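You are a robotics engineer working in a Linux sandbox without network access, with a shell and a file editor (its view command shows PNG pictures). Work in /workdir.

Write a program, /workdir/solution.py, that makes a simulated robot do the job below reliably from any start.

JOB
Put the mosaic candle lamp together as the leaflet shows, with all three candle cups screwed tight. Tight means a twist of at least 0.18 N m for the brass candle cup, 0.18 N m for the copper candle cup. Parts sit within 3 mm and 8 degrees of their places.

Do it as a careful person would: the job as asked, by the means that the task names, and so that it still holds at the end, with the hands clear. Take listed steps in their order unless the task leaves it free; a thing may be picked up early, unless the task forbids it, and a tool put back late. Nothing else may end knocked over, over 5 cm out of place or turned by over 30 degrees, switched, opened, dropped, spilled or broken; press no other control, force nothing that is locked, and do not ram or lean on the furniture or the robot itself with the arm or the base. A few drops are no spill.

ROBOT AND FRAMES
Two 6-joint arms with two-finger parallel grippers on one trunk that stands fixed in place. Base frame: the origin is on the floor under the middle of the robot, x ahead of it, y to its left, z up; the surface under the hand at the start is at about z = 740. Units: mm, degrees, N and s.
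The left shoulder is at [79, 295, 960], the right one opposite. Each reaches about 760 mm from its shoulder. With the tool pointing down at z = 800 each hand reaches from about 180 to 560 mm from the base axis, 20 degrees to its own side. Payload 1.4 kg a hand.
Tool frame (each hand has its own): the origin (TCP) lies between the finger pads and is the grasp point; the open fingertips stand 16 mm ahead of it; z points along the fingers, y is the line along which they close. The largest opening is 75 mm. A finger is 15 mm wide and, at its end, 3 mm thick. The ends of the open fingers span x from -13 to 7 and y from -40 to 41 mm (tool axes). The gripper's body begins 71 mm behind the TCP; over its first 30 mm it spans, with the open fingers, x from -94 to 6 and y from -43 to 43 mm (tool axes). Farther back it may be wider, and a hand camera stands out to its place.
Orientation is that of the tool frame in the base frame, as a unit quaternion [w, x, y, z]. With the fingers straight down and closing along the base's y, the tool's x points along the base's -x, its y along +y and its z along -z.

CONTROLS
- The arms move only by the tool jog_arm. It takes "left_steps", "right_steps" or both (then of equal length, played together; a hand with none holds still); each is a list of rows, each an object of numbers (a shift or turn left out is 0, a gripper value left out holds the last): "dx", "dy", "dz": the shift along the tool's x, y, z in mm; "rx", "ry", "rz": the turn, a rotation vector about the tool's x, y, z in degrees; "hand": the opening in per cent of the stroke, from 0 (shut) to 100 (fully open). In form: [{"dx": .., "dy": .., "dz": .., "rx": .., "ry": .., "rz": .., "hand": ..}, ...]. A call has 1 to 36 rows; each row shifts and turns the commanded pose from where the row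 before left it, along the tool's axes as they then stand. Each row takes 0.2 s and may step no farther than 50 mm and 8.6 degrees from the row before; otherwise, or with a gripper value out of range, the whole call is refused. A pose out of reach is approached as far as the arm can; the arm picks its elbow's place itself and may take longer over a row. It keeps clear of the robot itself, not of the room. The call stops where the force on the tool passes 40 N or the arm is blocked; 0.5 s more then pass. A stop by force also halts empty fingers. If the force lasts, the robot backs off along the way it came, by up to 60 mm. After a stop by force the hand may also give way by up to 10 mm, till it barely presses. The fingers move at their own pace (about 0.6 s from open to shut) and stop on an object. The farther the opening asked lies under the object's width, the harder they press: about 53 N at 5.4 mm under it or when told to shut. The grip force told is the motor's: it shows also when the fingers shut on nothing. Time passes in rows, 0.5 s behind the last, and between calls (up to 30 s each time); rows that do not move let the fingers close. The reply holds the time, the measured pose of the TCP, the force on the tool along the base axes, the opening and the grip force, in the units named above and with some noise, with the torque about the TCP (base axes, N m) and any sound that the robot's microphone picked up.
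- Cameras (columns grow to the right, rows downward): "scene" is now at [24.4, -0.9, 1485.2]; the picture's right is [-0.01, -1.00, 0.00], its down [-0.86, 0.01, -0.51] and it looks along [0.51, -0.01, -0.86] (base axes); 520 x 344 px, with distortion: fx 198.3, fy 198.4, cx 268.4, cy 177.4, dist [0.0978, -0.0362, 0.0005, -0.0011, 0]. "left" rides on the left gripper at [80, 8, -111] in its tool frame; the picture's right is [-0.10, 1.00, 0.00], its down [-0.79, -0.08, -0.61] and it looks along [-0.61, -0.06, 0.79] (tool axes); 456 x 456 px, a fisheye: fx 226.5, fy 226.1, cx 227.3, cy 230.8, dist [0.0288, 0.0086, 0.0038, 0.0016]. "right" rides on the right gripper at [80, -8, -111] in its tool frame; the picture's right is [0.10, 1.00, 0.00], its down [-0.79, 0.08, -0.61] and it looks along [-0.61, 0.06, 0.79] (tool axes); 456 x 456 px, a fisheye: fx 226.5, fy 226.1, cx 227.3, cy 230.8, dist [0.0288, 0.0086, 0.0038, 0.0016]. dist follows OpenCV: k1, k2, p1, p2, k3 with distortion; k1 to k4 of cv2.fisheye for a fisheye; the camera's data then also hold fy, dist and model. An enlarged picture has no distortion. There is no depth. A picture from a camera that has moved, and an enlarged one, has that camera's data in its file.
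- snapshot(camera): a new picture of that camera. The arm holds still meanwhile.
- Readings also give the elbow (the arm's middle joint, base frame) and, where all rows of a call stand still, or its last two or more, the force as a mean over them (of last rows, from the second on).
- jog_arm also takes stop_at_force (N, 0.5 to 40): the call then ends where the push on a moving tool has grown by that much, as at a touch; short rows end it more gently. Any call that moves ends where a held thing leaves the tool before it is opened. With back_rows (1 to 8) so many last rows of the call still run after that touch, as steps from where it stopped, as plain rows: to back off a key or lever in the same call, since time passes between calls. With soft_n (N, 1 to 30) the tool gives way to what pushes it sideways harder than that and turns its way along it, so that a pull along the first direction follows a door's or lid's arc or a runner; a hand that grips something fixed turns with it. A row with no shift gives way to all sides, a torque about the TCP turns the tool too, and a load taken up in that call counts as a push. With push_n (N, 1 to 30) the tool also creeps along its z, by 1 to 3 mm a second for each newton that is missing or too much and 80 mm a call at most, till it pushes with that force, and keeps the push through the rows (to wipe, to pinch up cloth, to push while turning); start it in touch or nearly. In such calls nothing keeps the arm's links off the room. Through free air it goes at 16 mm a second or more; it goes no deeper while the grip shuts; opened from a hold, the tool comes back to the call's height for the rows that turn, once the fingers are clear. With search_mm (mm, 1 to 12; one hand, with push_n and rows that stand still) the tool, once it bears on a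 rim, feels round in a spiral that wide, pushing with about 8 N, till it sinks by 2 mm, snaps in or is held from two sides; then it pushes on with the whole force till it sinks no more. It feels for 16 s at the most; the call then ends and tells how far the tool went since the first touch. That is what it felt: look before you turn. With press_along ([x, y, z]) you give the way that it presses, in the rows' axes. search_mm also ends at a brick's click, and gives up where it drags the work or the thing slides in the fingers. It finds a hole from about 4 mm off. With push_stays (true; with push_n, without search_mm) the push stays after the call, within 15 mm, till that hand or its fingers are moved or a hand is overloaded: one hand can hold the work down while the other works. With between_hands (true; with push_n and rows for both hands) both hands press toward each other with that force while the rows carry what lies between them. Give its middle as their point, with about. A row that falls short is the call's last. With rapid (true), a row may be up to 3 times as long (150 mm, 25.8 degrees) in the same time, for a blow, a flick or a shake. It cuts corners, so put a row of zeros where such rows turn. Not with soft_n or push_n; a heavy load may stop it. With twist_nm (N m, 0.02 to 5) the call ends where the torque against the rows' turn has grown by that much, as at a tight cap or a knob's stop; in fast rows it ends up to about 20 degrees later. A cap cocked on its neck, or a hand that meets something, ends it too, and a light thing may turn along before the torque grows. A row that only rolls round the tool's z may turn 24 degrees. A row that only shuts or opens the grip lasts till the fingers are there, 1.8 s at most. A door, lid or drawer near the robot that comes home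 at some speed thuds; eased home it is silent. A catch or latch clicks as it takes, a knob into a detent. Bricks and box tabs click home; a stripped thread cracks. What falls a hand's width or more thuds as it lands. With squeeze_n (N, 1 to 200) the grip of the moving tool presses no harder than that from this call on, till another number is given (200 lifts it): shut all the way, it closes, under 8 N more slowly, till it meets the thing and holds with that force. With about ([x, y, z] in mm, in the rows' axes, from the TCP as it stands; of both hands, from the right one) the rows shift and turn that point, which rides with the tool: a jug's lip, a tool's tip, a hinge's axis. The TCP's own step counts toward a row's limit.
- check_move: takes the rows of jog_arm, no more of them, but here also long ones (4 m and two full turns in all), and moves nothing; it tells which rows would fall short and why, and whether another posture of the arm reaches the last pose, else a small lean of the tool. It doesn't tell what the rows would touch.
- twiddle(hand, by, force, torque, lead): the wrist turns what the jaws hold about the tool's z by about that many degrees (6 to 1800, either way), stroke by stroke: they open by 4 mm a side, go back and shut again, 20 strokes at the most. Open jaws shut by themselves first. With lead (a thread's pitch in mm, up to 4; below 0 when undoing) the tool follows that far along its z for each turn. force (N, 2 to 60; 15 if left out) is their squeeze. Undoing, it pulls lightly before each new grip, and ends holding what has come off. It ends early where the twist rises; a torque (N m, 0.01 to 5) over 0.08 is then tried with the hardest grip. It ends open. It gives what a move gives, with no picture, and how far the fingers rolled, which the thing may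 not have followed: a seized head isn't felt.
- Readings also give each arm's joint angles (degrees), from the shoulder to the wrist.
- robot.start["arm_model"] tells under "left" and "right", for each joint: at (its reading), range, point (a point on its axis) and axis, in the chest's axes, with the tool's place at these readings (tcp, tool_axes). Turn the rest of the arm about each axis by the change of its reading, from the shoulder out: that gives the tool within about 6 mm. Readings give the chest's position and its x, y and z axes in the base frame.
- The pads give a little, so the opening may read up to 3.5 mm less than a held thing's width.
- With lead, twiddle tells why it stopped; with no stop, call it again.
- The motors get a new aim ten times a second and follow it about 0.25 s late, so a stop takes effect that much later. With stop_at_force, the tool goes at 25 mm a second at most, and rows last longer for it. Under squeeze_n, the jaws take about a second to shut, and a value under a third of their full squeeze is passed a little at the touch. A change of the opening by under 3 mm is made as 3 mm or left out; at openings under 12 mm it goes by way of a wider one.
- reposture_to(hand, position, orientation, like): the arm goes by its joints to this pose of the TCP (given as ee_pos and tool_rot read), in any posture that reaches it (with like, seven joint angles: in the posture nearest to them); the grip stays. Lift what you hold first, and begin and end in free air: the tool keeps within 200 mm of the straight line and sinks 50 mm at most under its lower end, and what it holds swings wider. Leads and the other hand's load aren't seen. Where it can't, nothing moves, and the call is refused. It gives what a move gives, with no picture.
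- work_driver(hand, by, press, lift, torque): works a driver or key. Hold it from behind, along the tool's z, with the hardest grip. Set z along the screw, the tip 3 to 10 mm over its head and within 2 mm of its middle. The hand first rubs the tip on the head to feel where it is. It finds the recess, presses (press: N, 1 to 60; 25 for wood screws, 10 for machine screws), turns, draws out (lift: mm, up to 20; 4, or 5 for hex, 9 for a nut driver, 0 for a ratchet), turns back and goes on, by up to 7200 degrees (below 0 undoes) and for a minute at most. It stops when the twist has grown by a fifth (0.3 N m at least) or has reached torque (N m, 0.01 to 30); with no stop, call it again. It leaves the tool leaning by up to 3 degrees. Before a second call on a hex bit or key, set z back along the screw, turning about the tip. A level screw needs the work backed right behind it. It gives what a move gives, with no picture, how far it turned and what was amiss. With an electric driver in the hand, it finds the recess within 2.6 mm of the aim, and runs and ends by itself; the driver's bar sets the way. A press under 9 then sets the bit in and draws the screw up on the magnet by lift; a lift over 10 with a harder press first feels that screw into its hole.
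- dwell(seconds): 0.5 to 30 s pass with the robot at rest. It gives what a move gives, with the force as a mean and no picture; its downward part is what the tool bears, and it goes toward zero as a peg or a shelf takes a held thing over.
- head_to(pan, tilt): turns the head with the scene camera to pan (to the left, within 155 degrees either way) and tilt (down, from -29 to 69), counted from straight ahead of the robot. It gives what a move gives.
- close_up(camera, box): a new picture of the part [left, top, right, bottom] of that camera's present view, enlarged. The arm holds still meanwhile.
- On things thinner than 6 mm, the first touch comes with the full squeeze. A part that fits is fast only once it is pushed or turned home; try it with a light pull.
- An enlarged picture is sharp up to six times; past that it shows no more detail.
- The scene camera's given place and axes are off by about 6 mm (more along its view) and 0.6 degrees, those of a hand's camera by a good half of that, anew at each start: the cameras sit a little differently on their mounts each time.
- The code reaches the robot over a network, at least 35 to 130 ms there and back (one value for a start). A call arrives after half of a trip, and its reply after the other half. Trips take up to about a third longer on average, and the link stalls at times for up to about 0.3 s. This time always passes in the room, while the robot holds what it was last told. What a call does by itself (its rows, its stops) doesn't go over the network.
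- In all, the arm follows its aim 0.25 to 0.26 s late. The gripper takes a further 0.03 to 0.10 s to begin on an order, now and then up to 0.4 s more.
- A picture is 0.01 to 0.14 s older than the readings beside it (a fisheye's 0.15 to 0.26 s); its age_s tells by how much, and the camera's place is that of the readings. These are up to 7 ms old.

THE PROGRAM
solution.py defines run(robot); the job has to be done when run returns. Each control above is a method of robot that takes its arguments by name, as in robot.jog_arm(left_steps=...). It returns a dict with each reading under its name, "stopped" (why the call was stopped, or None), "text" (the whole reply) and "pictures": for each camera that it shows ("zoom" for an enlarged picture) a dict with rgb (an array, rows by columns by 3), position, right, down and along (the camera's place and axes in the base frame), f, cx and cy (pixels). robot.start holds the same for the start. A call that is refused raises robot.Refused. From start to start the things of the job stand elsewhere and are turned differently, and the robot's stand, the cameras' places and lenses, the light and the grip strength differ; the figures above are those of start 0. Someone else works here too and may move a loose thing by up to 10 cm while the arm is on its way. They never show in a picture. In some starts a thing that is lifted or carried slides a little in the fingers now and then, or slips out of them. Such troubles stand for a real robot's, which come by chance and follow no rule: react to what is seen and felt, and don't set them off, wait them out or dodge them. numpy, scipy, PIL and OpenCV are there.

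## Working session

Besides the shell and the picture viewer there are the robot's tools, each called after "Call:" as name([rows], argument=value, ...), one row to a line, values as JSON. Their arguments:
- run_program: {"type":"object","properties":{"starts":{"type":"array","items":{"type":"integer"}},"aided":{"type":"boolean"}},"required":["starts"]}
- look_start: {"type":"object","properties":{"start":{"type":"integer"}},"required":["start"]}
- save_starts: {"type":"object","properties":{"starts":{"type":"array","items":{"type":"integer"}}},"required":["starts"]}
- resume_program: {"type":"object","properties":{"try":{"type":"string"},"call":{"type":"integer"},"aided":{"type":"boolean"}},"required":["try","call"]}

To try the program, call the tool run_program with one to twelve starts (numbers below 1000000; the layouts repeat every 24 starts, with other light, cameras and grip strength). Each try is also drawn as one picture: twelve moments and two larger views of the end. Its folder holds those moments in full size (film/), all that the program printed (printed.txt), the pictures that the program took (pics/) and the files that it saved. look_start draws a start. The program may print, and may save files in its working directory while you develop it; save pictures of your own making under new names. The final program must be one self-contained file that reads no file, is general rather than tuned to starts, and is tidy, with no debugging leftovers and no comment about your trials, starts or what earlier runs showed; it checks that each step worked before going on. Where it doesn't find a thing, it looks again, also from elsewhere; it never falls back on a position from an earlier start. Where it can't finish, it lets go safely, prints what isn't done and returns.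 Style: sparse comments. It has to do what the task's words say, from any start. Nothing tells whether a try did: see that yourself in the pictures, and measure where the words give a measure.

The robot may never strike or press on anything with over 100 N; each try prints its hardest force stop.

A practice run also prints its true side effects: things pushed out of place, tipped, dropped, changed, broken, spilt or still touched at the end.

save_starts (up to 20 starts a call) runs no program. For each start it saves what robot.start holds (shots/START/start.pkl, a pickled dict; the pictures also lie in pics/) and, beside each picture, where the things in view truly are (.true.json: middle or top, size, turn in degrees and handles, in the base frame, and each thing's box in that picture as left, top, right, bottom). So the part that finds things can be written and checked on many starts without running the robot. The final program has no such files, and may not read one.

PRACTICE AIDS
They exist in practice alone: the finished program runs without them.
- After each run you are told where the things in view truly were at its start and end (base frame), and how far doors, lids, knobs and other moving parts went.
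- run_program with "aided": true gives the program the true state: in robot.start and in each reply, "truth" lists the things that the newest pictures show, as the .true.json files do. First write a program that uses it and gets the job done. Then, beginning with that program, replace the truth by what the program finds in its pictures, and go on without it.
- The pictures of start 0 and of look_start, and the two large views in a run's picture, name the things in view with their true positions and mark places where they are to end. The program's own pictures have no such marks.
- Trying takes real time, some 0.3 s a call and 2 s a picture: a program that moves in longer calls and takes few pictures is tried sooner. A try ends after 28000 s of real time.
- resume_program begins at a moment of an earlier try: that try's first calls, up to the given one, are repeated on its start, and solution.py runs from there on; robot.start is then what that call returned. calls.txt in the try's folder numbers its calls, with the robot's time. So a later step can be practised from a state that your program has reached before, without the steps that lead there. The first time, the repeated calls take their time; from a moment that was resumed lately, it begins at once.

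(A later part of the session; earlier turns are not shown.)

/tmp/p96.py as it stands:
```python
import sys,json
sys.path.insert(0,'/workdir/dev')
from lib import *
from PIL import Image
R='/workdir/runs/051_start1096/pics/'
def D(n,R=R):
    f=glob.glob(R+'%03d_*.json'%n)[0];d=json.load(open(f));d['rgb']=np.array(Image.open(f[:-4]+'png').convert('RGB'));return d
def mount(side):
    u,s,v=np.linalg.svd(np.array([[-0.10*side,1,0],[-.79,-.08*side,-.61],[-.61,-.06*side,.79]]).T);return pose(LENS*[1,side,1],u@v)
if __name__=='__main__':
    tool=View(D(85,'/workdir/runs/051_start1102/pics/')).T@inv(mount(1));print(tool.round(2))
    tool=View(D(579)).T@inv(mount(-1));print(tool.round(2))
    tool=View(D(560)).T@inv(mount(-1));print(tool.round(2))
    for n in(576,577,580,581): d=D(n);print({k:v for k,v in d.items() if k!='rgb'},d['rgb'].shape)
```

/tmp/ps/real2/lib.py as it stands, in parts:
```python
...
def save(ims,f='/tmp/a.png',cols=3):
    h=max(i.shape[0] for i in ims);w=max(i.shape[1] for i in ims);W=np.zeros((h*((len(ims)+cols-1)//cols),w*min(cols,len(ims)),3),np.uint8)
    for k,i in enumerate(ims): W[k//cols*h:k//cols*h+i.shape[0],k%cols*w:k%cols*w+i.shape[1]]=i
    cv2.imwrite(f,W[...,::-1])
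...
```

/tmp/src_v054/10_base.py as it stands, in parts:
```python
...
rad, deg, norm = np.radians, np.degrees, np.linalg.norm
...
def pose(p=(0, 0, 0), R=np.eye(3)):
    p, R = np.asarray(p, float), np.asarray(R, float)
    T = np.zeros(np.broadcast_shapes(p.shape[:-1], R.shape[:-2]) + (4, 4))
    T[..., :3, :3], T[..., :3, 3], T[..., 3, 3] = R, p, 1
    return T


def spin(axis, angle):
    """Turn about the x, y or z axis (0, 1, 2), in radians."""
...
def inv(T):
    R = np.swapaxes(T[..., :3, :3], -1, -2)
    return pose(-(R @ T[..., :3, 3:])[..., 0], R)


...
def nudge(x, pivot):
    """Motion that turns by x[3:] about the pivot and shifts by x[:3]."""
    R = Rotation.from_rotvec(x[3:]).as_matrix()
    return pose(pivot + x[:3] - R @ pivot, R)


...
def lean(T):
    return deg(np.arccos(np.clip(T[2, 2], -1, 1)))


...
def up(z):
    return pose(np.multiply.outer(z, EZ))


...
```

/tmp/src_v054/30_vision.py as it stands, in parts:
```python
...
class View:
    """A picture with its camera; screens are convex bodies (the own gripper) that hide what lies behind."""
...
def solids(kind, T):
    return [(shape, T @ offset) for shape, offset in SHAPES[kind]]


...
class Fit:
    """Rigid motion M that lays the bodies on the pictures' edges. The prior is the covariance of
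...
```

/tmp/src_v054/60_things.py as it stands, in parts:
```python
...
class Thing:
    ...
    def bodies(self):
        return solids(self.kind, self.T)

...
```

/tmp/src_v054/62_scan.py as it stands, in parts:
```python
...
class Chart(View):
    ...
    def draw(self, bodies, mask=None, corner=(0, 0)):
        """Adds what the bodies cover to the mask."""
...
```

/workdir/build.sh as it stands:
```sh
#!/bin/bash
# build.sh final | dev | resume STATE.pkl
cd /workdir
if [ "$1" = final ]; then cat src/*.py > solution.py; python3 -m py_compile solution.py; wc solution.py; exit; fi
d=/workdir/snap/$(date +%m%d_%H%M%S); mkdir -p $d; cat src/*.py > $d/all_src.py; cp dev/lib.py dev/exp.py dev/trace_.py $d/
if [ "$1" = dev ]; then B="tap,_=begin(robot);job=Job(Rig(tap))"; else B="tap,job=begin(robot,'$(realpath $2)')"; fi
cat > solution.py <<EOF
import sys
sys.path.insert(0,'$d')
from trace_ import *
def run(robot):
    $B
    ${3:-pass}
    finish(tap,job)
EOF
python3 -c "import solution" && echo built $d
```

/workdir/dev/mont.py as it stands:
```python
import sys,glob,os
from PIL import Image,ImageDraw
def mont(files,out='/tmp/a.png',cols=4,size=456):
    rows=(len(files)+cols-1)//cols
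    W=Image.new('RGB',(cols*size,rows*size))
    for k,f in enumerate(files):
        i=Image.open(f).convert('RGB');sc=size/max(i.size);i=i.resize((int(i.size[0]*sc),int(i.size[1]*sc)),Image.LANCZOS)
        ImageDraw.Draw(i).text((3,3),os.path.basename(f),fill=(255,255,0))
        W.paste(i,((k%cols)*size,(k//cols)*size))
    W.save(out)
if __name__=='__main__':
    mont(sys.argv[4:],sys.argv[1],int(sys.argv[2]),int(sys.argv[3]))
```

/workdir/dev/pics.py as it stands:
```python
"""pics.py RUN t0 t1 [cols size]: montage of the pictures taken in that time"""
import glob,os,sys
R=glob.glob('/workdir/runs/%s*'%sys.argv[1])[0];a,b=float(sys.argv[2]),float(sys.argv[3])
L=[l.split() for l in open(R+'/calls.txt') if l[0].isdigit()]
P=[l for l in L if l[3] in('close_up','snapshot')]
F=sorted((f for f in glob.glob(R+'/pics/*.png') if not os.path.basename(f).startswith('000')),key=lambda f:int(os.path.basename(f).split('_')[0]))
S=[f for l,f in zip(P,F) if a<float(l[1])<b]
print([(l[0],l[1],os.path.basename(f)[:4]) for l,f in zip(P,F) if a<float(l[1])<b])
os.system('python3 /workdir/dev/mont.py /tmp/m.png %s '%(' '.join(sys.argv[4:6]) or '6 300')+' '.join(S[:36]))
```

View /tmp/m.png

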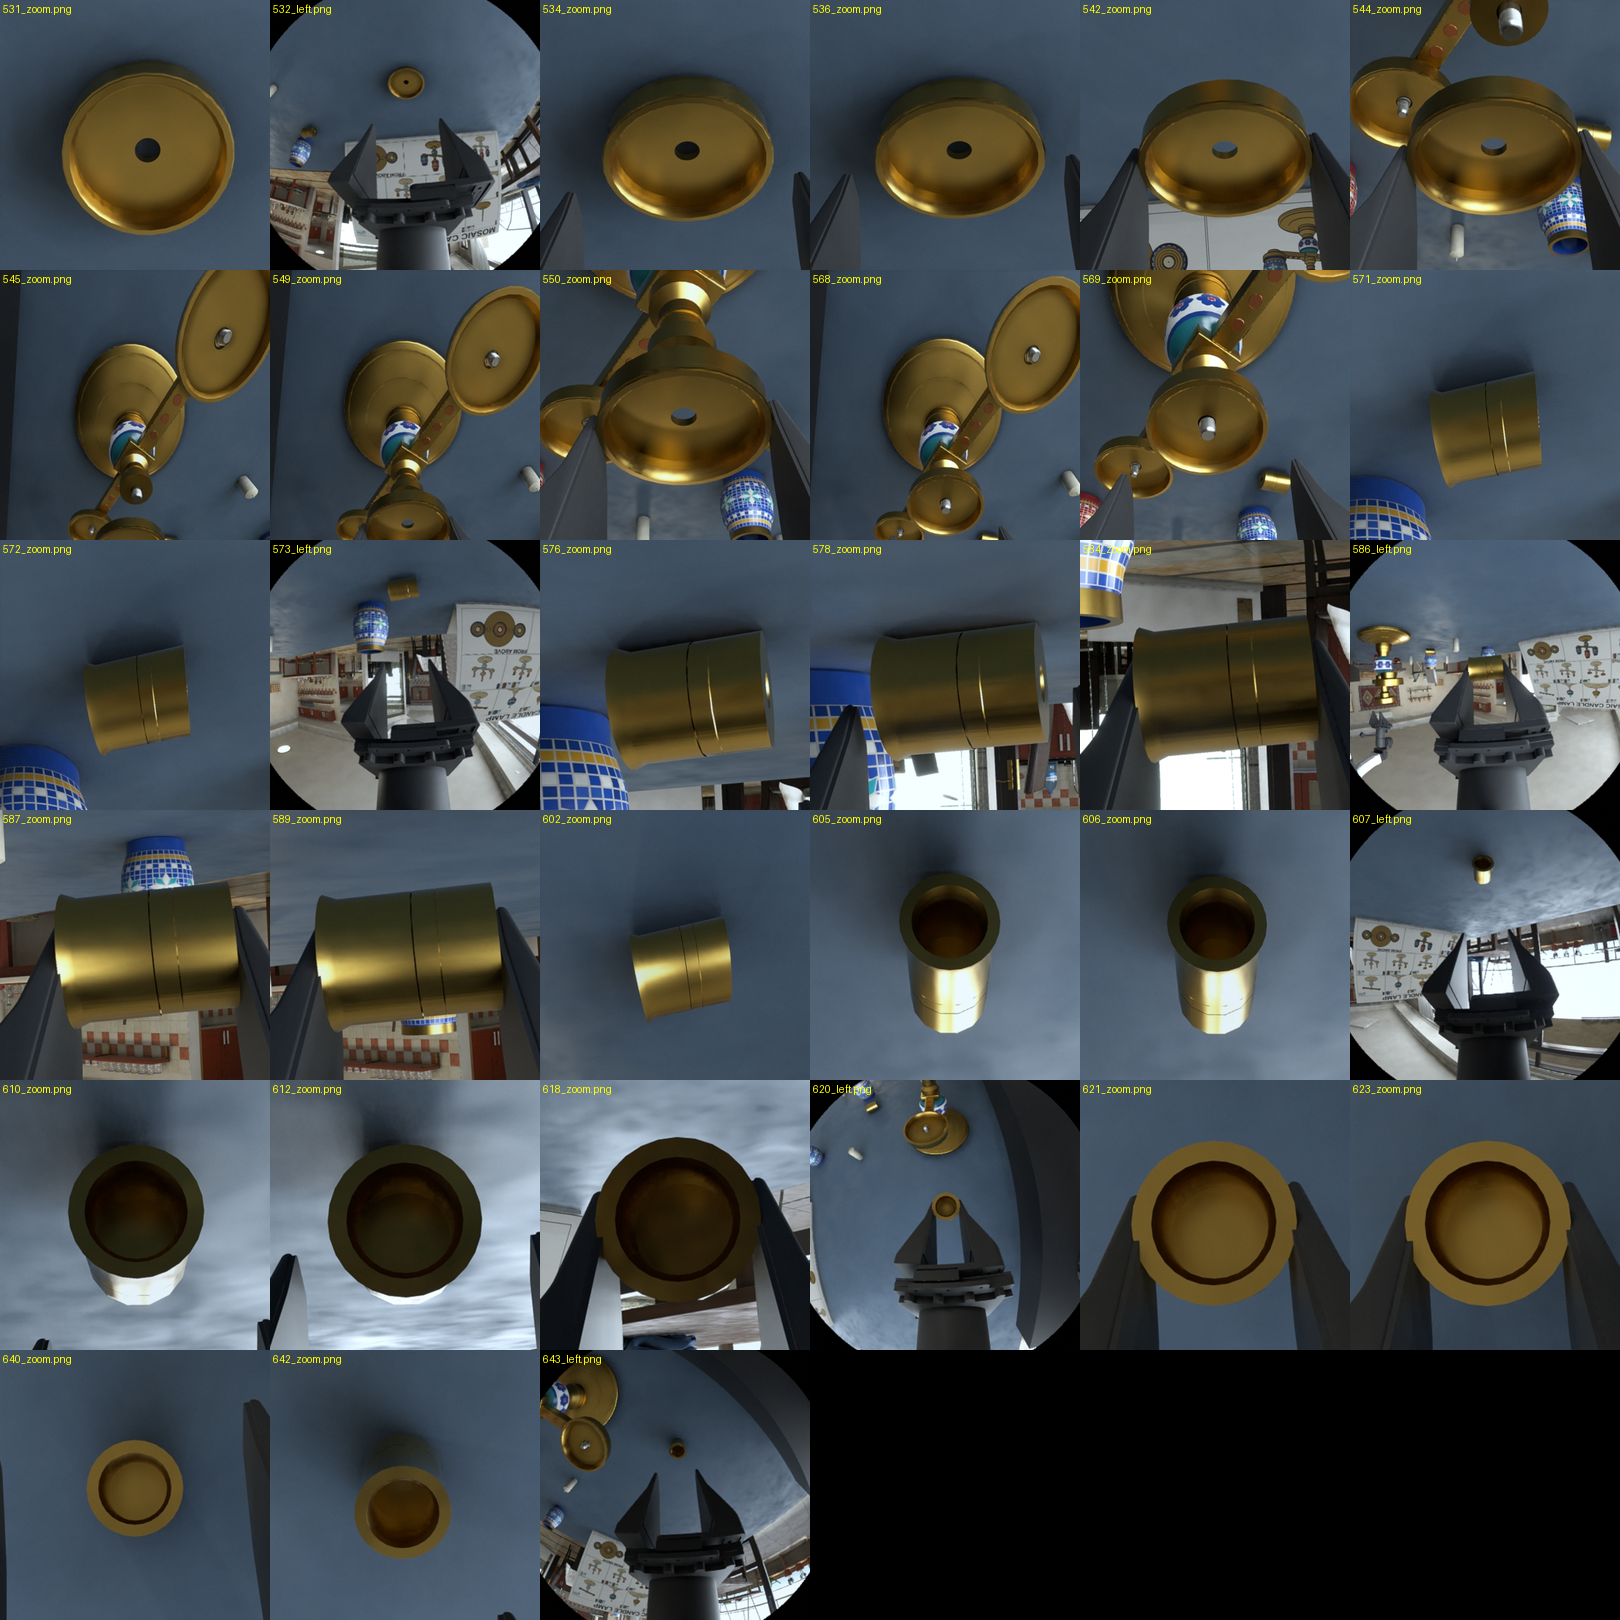

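```bash
cd /workdir; python dev/pics.py 054_start1059 445 612 6 240
```

```text
[('339', '445.3', '380_'), ('345', '453.4', '386_'), ('347', '457.9', '388_'), ('348', '458.2', '389_'), ('352', '461.6', '393_'), ('353', '461.8', '394_'), ('371', '482.8', '413_'), ('372', '482.9', '414_'), ('374', '486.4', '416_'), ('375', '486.5', '417_'), ('377', '491.3', '420_'), ('378', '491.4', '421_'), ('380', '497.0', '423_'), ('381', '497.1', '424_'), ('383', '500.1', '426_'), ('384', '500.2', '427_'), ('387', '503.3', '430_'), ('389', '504.7', '432_'), ('403', '520.5', '447_'), ('405', '523.7', '449_'), ('406', '523.9', '450_'), ('411', '528.2', '455_'), ('412', '528.4', '456_'), ('414', '529.6', '458_'), ('415', '529.8', '459_'), ('430', '547.2', '475_'), ('431', '547.4', '476_'), ('433', '551.5', '478_'), ('434', '551.7', '479_'), ('436', '553.7', '481_'), ('438', '555.1', '483_'), ('444', '562.8', '489_'), ('446', '567.5', '491_'), ('447', '567.8', '492_'), ('451', '571.3', '496_'), ('452', '571.5', '497_'), ('454', '572.7', '499_'), ('455', '572.9', '500_'), ('473', '593.9', '519_'), ('474', '594.1', '520_'), ('477', '605.3', '523_'), ('478', '605.5', '524_'), ('480', '609.0', '527_'), ('481', '609.2', '528_')]
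```

View /tmp/m.png

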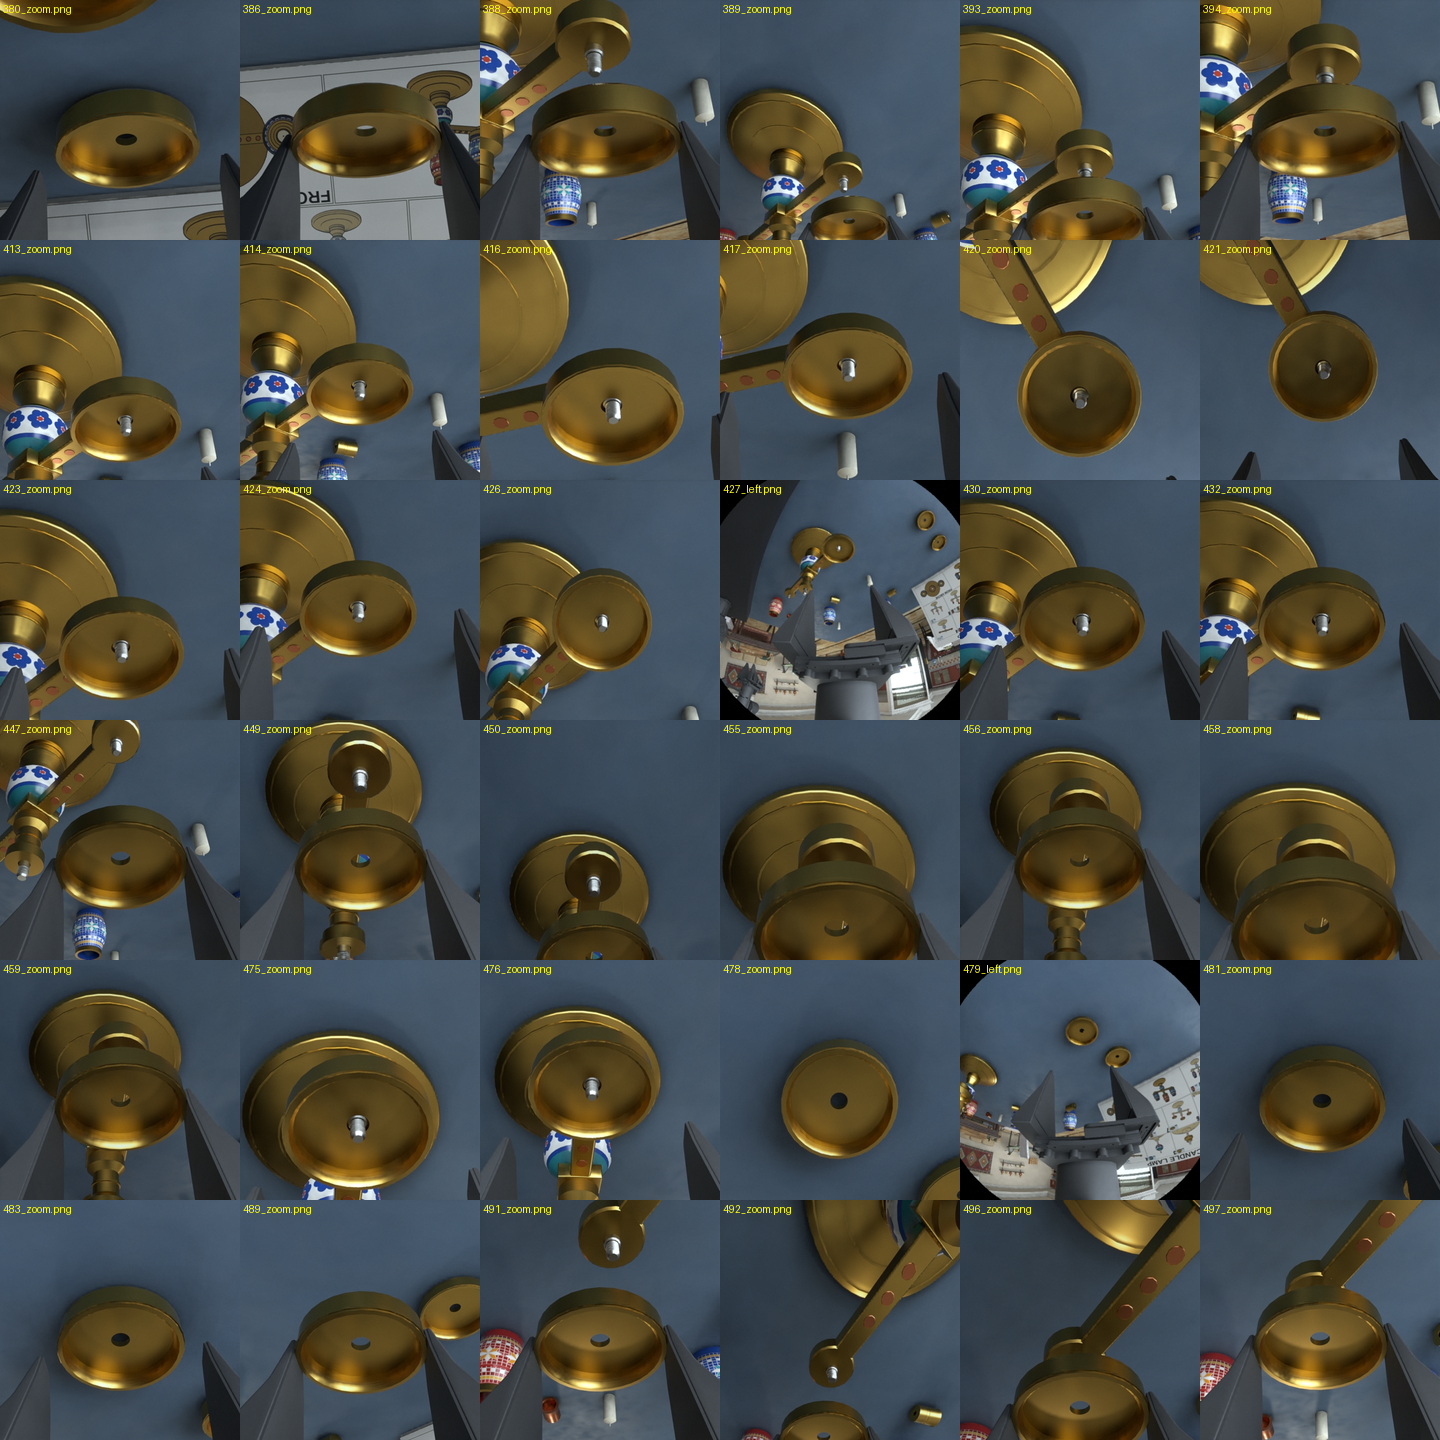

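```bash
cd /workdir; ls runs/044_start1035; grep -c "pan is not in its place" runs/04[0-6]*/notes.txt | grep -v ":0"; grep -h "inspect.*pan" runs/044_start103[2-9]/notes.txt | grep -v fit | head -30; cat > /tmp/p59.py <<'EOF'
import sys
sys.path.insert(0,'/tmp')
from p96 import *
R='/workdir/runs/054_start1059/pics/'
foot=pose([285,0,740])@spin(2,rad(85));bar=foot@up(102);home=bar@pose([95,0,12])
ims=[]
for n in (414,417,421,424,476):
    v=View(D(n,R))
    f=Fit([v],solids('pan',home),home[:3,3],(8,8,8,.08,.08,.01),14);P=f.M@home
    f2=Fit([v],solids('pan',P),P[:3,3],(4,4,4,.08,.08,.01),0);P=f2.M@P
    B=P@inv(home)@bar
    gs=[Fit([v],solids('bar',nudge(np.r_[0,0,dz,0,0,rad(a)],P[:3,3])@B),P[:3,3],(2,2,3,.02,.02,.05),3,[],[]) for a in(-5,0,5) for dz in(0,-3)]
    gs=[Fit([v],solids('bar',nudge(np.r_[0,0,dz,0,0,rad(a)],P[:3,3])@B),P[:3,3],(2,2,3,.04,.04,.05),3,solids('pan',P)) for a in(-5,0,5) for dz in(0,-3)]
    g=max(gs,key=lambda g:g.match);Bf=g.M@g.bodies[0][1];off=inv(Bf@pose([95,0,12]))@P
    print(n,'pan',round(f2.match,2),P[:3,3],'lean %.1f'%lean(P),'bar',round(g.match,2),g.count,'lean %.1f'%lean(Bf),'off',off[:3,3],'%.1f'%lean(off))
    ims.append(draw(v,solids('pan',P)+solids('bar',Bf),sc=1.2))
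save(ims,cols=3)
EOF
python /tmp/p59.py
```

```text
calls.txt
film
film.png
pics
printed.txt
solution.py
runs/045_start1034/notes.txt:1
414 pan 0.78 [300.17 103.79 846.49] lean 3.8 bar 0.5 250 lean 3.5 off [0.06 0.32 1.34] 0.4
417 pan 0.75 [298.11 108.72 845.4 ] lean 3.7 bar 0.78 127 lean 7.5 off [-0.16  0.29  2.16] 4.5
421 pan 0.85 [288.86 106.18 851.24] lean 4.4 bar 0.81 124 lean 4.4 off [-2.77  0.99  6.1 ] 1.9
424 pan 0.77 [295.18 104.08 845.69] lean 3.8 bar 0.39 199 lean 4.4 off [0.29 0.53 2.4 ] 1.1
476 pan 0.79 [298.54 103.41 851.13] lean 3.7 bar 0.6 214 lean 2.8 off [ 0.92 -0.16  2.7 ] 1.1grep: runs/044_start103[2-9]/notes.txt: No such file or directory
```

View /tmp/a.png

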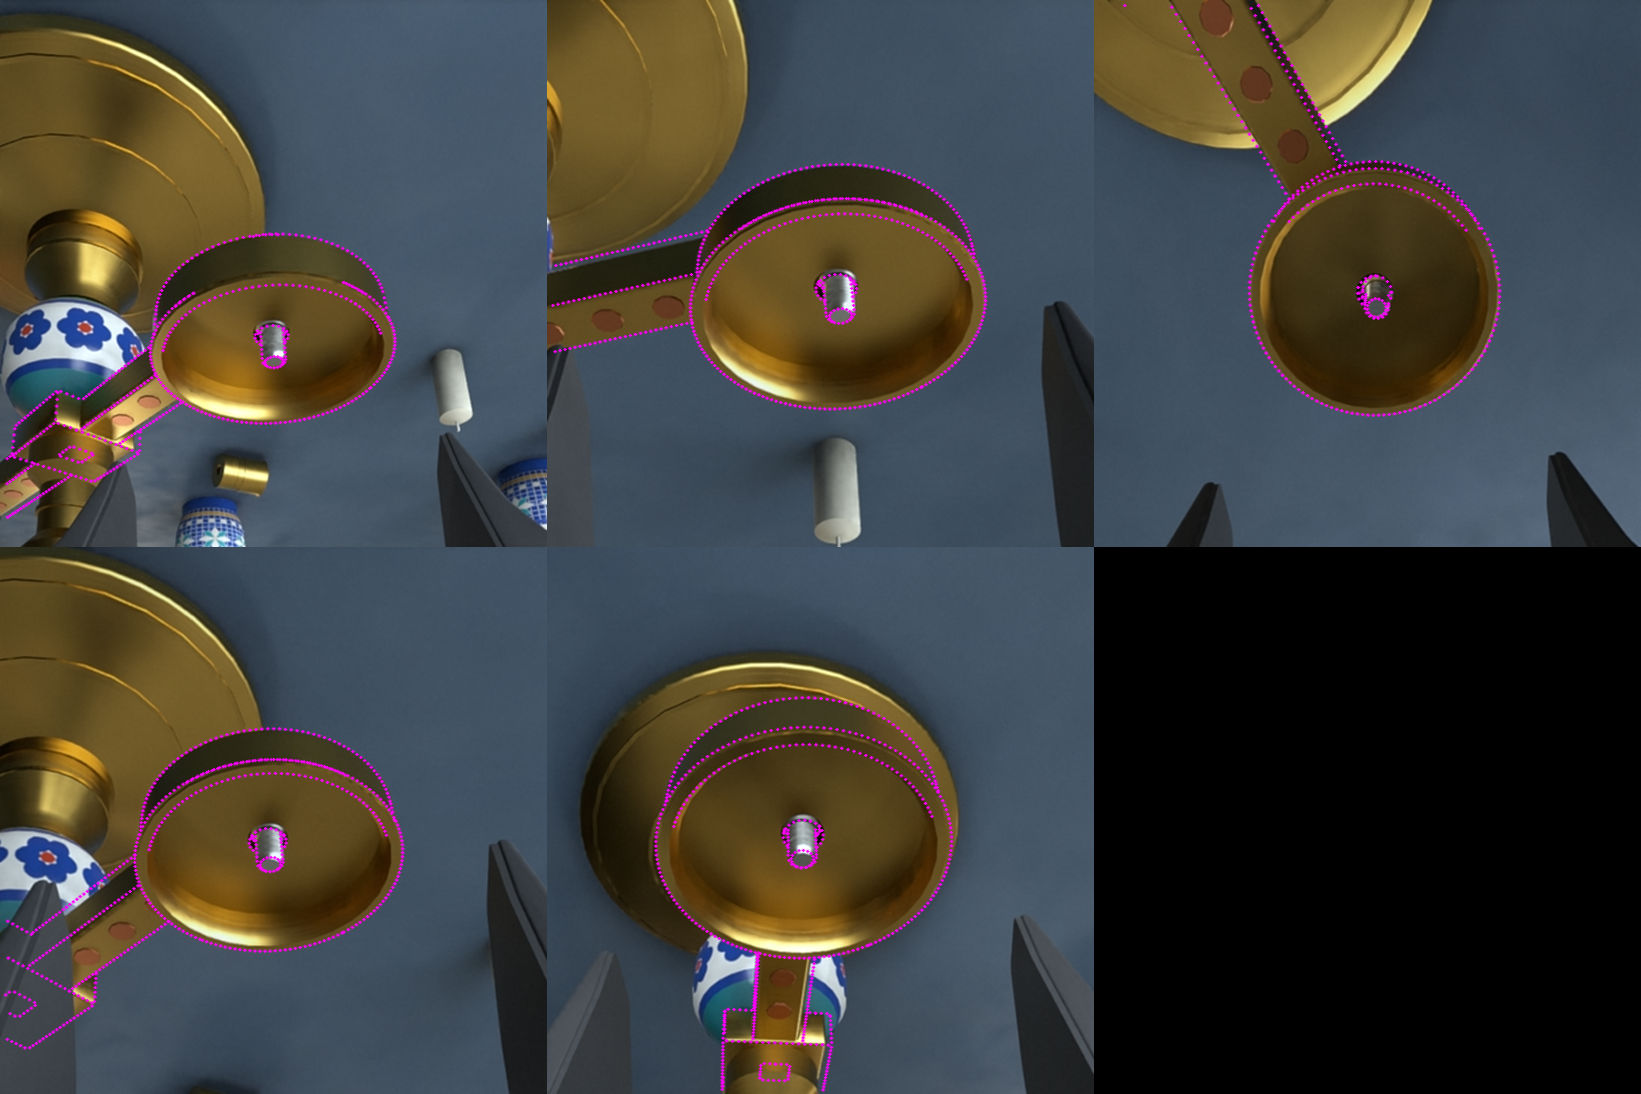

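```bash
cd /workdir; grep -n "PADS\|outreach\|FAR_OUT" src/*.py | cut -c1-90; cat runs/044_start103[2-5]/printed.txt; diff <(sed -n '/def inspect/,/def enrol/p' sol_v044.py) <(sed -n '/def inspect/,/def enrol/p' solution.py); ./build.sh dev x "del STEPS[6:]"
```

```text
src/65_space.py:75:PADS = np.array([(4, 0, 13, 0), (-4, 0, 12, 0), (0, 0, 6, 0), (0, 0, 0,
src/70_plan.py:6:FAR_OUT = 600  # mm from the nearer shoulder, beyond which few grips are 
src/70_plan.py:163:def outreach(T):
src/70_plan.py:397:            worth += (max(0, 270 - goal[0, 3]) + max(0, outreach(goal) 
src/80_bench.py:183:            held = clearance(carried(PADS, inv(seats)), blocks(thing.k
src/85_hands.py:136:        spots = self.spots(arm.load, ())[:12] if outreach(at) > FAR_OU
The lamp is put together and its three cups are tight.
The lamp is put together and its three cups are tight.
The lamp is put together and its three cups are tight.
The lamp is put together and its three cups are tight.
built /workdir/snap/1228_020142
```

Call:
run_program(starts=[1057,1058,1059,1067], aided=true)

```text
start 1057: the program ran to its end; ended at 755 s after 545 calls; force stops 0; side effects: none; picture: runs/055_start1057/film.png
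truly, at the start (base frame, mm): lamp foot middle [688.0, -194.0, 826.0], turned -141.0 degrees; brass bell middle [382.0, 365.0, 753.0], turned 95.0 degrees; painted ball middle [362.0, 15.0, 762.0], turned 30.0 degrees; arm bar middle [547.0, -4.0, 752.0], turned -161.0 degrees; brass column middle [503.0, -191.0, 762.0], turned 169.0 degrees; drip pan middle [571.0, 205.0, 746.0], turned -105.0 degrees; short candle middle [477.0, -248.0, 761.0], turned -159.0 degrees; blue mosaic shade middle [660.0, -363.0, 780.0], turned 51.0 degrees; drip pan middle [420.0, 148.0, 746.0], turned -40.0 degrees; short candle middle [656.0, 87.0, 761.0], turned -127.0 degrees; blue mosaic shade middle [333.0, -77.0, 780.0], turned -178.0 degrees; drip pan middle [536.0, 304.0, 746.0], turned 9.0 degrees; short candle middle [489.0, -509.0, 761.0], turned 160.0 degrees; red mosaic shade middle [548.0, -479.0, 780.0], turned -175.0 degrees; brass candle cup middle [530.0, -315.0, 754.0], turned 137.0 degrees; brass candle cup middle [489.0, -408.0, 754.0], turned 119.0 degrees
truly, at the end (base frame, mm): lamp foot middle [287.0, 0.0, 826.0], turned -95.0 degrees; brass bell middle [287.0, 0.0, 785.0], turned -120.0 degrees; painted ball middle [287.0, 1.0, 820.0], turned 10.0 degrees; arm bar middle [287.0, 0.0, 854.0], turned -94.0 degrees; brass column middle [287.0, 0.0, 876.0], turned 24.0 degrees; drip pan middle [571.0, 205.0, 746.0], turned -105.0 degrees; short candle middle [477.0, -248.0, 761.0], turned -159.0 degrees; blue mosaic shade middle [660.0, -363.0, 780.0], turned 51.0 degrees; drip pan middle [280.0, -94.0, 860.0], turned -154.0 degrees; short candle middle [656.0, 87.0, 761.0], turned -127.0 degrees; blue mosaic shade middle [301.0, -302.0, 780.0], turned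 -140.0 degrees; drip pan middle [294.0, 95.0, 860.0], turned -46.0 degrees; short candle middle [489.0, -509.0, 761.0], turned 160.0 degrees; red mosaic shade middle [548.0, -479.0, 780.0], turned -175.0 degrees; brass candle cup middle [530.0, -315.0, 754.0], turned 137.0 degrees; brass candle cup middle [489.0, -408.0, 754.0], turned 119.0 degrees

start 1058: the program ran to its end; ended at 800 s after 632 calls; force stops 0; side effects: none; picture: runs/055_start1058/film.png
truly, at the start (base frame, mm): lamp foot middle [500.0, 30.0, 826.0], turned -90.0 degrees; brass bell middle [505.0, 331.0, 753.0], turned -79.0 degrees; painted ball middle [394.0, 214.0, 762.0], turned -8.0 degrees; arm bar middle [720.0, -1.0, 752.0], turned -165.0 degrees; brass column middle [709.0, 90.0, 762.0], turned -47.0 degrees; drip pan middle [555.0, 182.0, 746.0], turned 157.0 degrees; blue mosaic shade middle [343.0, -157.0, 780.0], turned -125.0 degrees; drip pan middle [309.0, 12.0, 746.0], turned -165.0 degrees; short candle middle [475.0, -345.0, 761.0], turned -171.0 degrees; blue mosaic shade middle [540.0, -201.0, 780.0], turned 1.0 degrees; drip pan middle [453.0, 428.0, 746.0], turned 7.0 degrees; short candle middle [333.0, -57.0, 761.0], turned -169.0 degrees; red mosaic shade middle [614.0, -110.0, 780.0], turned 75.0 degrees; brass candle cup middle [382.0, -49.0, 754.0], turned 16.0 degrees; brass candle cup middle [735.0, -125.0, 754.0], turned 39.0 degrees; copper candle cup middle [543.0, -265.0, 754.0], turned 166.0 degrees
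truly, at the end (base frame, mm): lamp foot middle [291.0, 94.0, 826.0], turned -90.0 degrees; brass bell middle [290.0, 93.0, 785.0], turned 93.0 degrees; painted ball middle [291.0, 95.0, 820.0], turned 153.0 degrees; arm bar middle [291.0, 94.0, 854.0], turned -90.0 degrees; brass column middle [291.0, 95.0, 876.0], turned -84.0 degrees; drip pan middle [291.0, 0.0, 860.0], turned 177.0 degrees; short candle middle [600.0, -310.0, 761.0], turned 74.0 degrees; blue mosaic shade middle [343.0, -157.0, 780.0], turned -125.0 degrees; drip pan middle [340.0, 322.0, 746.0], turned -84.0 degrees; short candle middle [475.0, -345.0, 761.0], turned -171.0 degrees; blue mosaic shade middle [540.0, -201.0, 780.0], turned 1.0 degrees; drip pan middle [291.0, 189.0, 860.0], turned -53.0 degrees; short candle middle [333.0, -57.0, 761.0], turned -169.0 degrees; red mosaic shade middle [536.0, -112.0, 780.0], turned 78.0 degrees; brass candle cup middle [382.0, -49.0, 754.0], turned 16.0 degrees; brass candle cup middle [735.0, -125.0, 754.0], turned 39.0 degrees
Trying again: the red shade is not where it was.
Trying again: the brass pan is not in its place.

start 1059: the program ran to its end; ended at 547 s after 425 calls; force stops 0; side effects: none; picture: runs/055_start1059/film.png
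truly, at the start (base frame, mm): lamp foot middle [365.0, 64.0, 826.0], turned -66.0 degrees; brass bell middle [394.0, -120.0, 753.0], turned 3.0 degrees; painted ball middle [577.0, 135.0, 762.0], turned -16.0 degrees; arm bar middle [420.0, 420.0, 752.0], turned 169.0 degrees; brass column middle [503.0, -72.0, 762.0], turned -124.0 degrees; drip pan middle [550.0, 303.0, 746.0], turned -149.0 degrees; short candle middle [649.0, -326.0, 761.0], turned -90.0 degrees; blue mosaic shade middle [686.0, -25.0, 780.0], turned 2.0 degrees; drip pan middle [447.0, 292.0, 746.0], turned 169.0 degrees; short candle middle [445.0, -370.0, 761.0], turned -3.0 degrees; blue mosaic shade middle [511.0, -233.0, 780.0], turned -2.0 degrees; drip pan middle [643.0, 308.0, 746.0], turned 176.0 degrees; short candle middle [495.0, 27.0, 761.0], turned -115.0 degrees; red mosaic shade middle [273.0, -326.0, 780.0], turned -57.0 degrees; brass candle cup middle [634.0, 45.0, 754.0], turned 88.0 degrees; brass candle cup middle [474.0, -143.0, 754.0], turned -166.0 degrees
truly, at the end (base frame, mm): lamp foot middle [284.0, 2.0, 826.0], turned -95.0 degrees; brass bell middle [283.0, 2.0, 785.0], turned 27.0 degrees; painted ball middle [284.0, 2.0, 820.0], turned -50.0 degrees; arm bar middle [284.0, 2.0, 854.0], turned 85.0 degrees; brass column middle [284.0, 2.0, 876.0], turned -79.0 degrees; drip pan middle [550.0, 303.0, 746.0], turned -149.0 degrees; short candle middle [649.0, -326.0, 761.0], turned -90.0 degrees; blue mosaic shade middle [686.0, -25.0, 780.0], turned 2.0 degrees; drip pan middle [275.0, -92.0, 860.0], turned 84.0 degrees; short candle middle [445.0, -370.0, 761.0], turned -3.0 degrees; blue mosaic shade middle [511.0, -233.0, 780.0], turned -2.0 degrees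; drip pan middle [293.0, 96.0, 860.0], turned 112.0 degrees; short candle middle [495.0, 27.0, 761.0], turned -115.0 degrees; red mosaic shade middle [273.0, -326.0, 780.0], turned -57.0 degrees; brass candle cup middle [634.0, 45.0, 754.0], turned 88.0 degrees; brass candle cup middle [474.0, -143.0, 754.0], turned -166.0 degrees
Trying again: the brass pan is not where it was.

start 1067: the program ran to its end; ended at 767 s after 567 calls; force stops 0; side effects: none; picture: runs/055_start1067/film.png
truly, at the start (base frame, mm): lamp foot middle [683.0, 82.0, 826.0], turned 162.0 degrees; brass bell middle [282.0, 163.0, 753.0], turned -60.0 degrees; painted ball middle [445.0, 365.0, 762.0], turned -90.0 degrees; arm bar middle [642.0, 320.0, 752.0], turned -98.0 degrees; brass column middle [367.0, 559.0, 762.0], turned -134.0 degrees; drip pan middle [535.0, 472.0, 746.0], turned -68.0 degrees; short candle middle [390.0, 220.0, 761.0], turned 17.0 degrees; blue mosaic shade middle [320.0, 28.0, 780.0], turned 93.0 degrees; drip pan middle [550.0, 365.0, 746.0], turned 35.0 degrees; short candle middle [570.0, -329.0, 761.0], turned -83.0 degrees; blue mosaic shade middle [431.0, 56.0, 780.0], turned 155.0 degrees; drip pan middle [478.0, 265.0, 746.0], turned 11.0 degrees; short candle middle [374.0, -208.0, 761.0], turned -105.0 degrees; red mosaic shade middle [599.0, -240.0, 780.0], turned -122.0 degrees; brass candle cup middle [508.0, -103.0, 754.0], turned 0.0 degrees; brass candle cup middle [508.0, -175.0, 754.0], turned -93.0 degrees
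truly, at the end (base frame, mm): lamp foot middle [291.0, 3.0, 826.0], turned 117.0 degrees; brass bell middle [291.0, 3.0, 785.0], turned 6.0 degrees; painted ball middle [290.0, 3.0, 820.0], turned 47.0 degrees; arm bar middle [291.0, 4.0, 854.0], turned -63.0 degrees; brass column middle [291.0, 3.0, 876.0], turned -172.0 degrees; drip pan middle [248.0, 89.0, 860.0], turned -91.0 degrees; short candle middle [390.0, 220.0, 761.0], turned 17.0 degrees; blue mosaic shade middle [300.0, 281.0, 780.0], turned -48.0 degrees; drip pan middle [550.0, 365.0, 746.0], turned 35.0 degrees; short candle middle [570.0, -329.0, 761.0], turned -83.0 degrees; blue mosaic shade middle [262.0, 439.0, 780.0], turned 146.0 degrees; drip pan middle [333.0, -81.0, 860.0], turned -12.0 degrees; short candle middle [374.0, -208.0, 761.0], turned -105.0 degrees; red mosaic shade middle [599.0, -240.0, 780.0], turned -122.0 degrees; brass candle cup middle [508.0, -103.0, 754.0], turned 0.0 degrees; brass candle cup middle [508.0, -175.0, 754.0], turned -93.0 degrees
```

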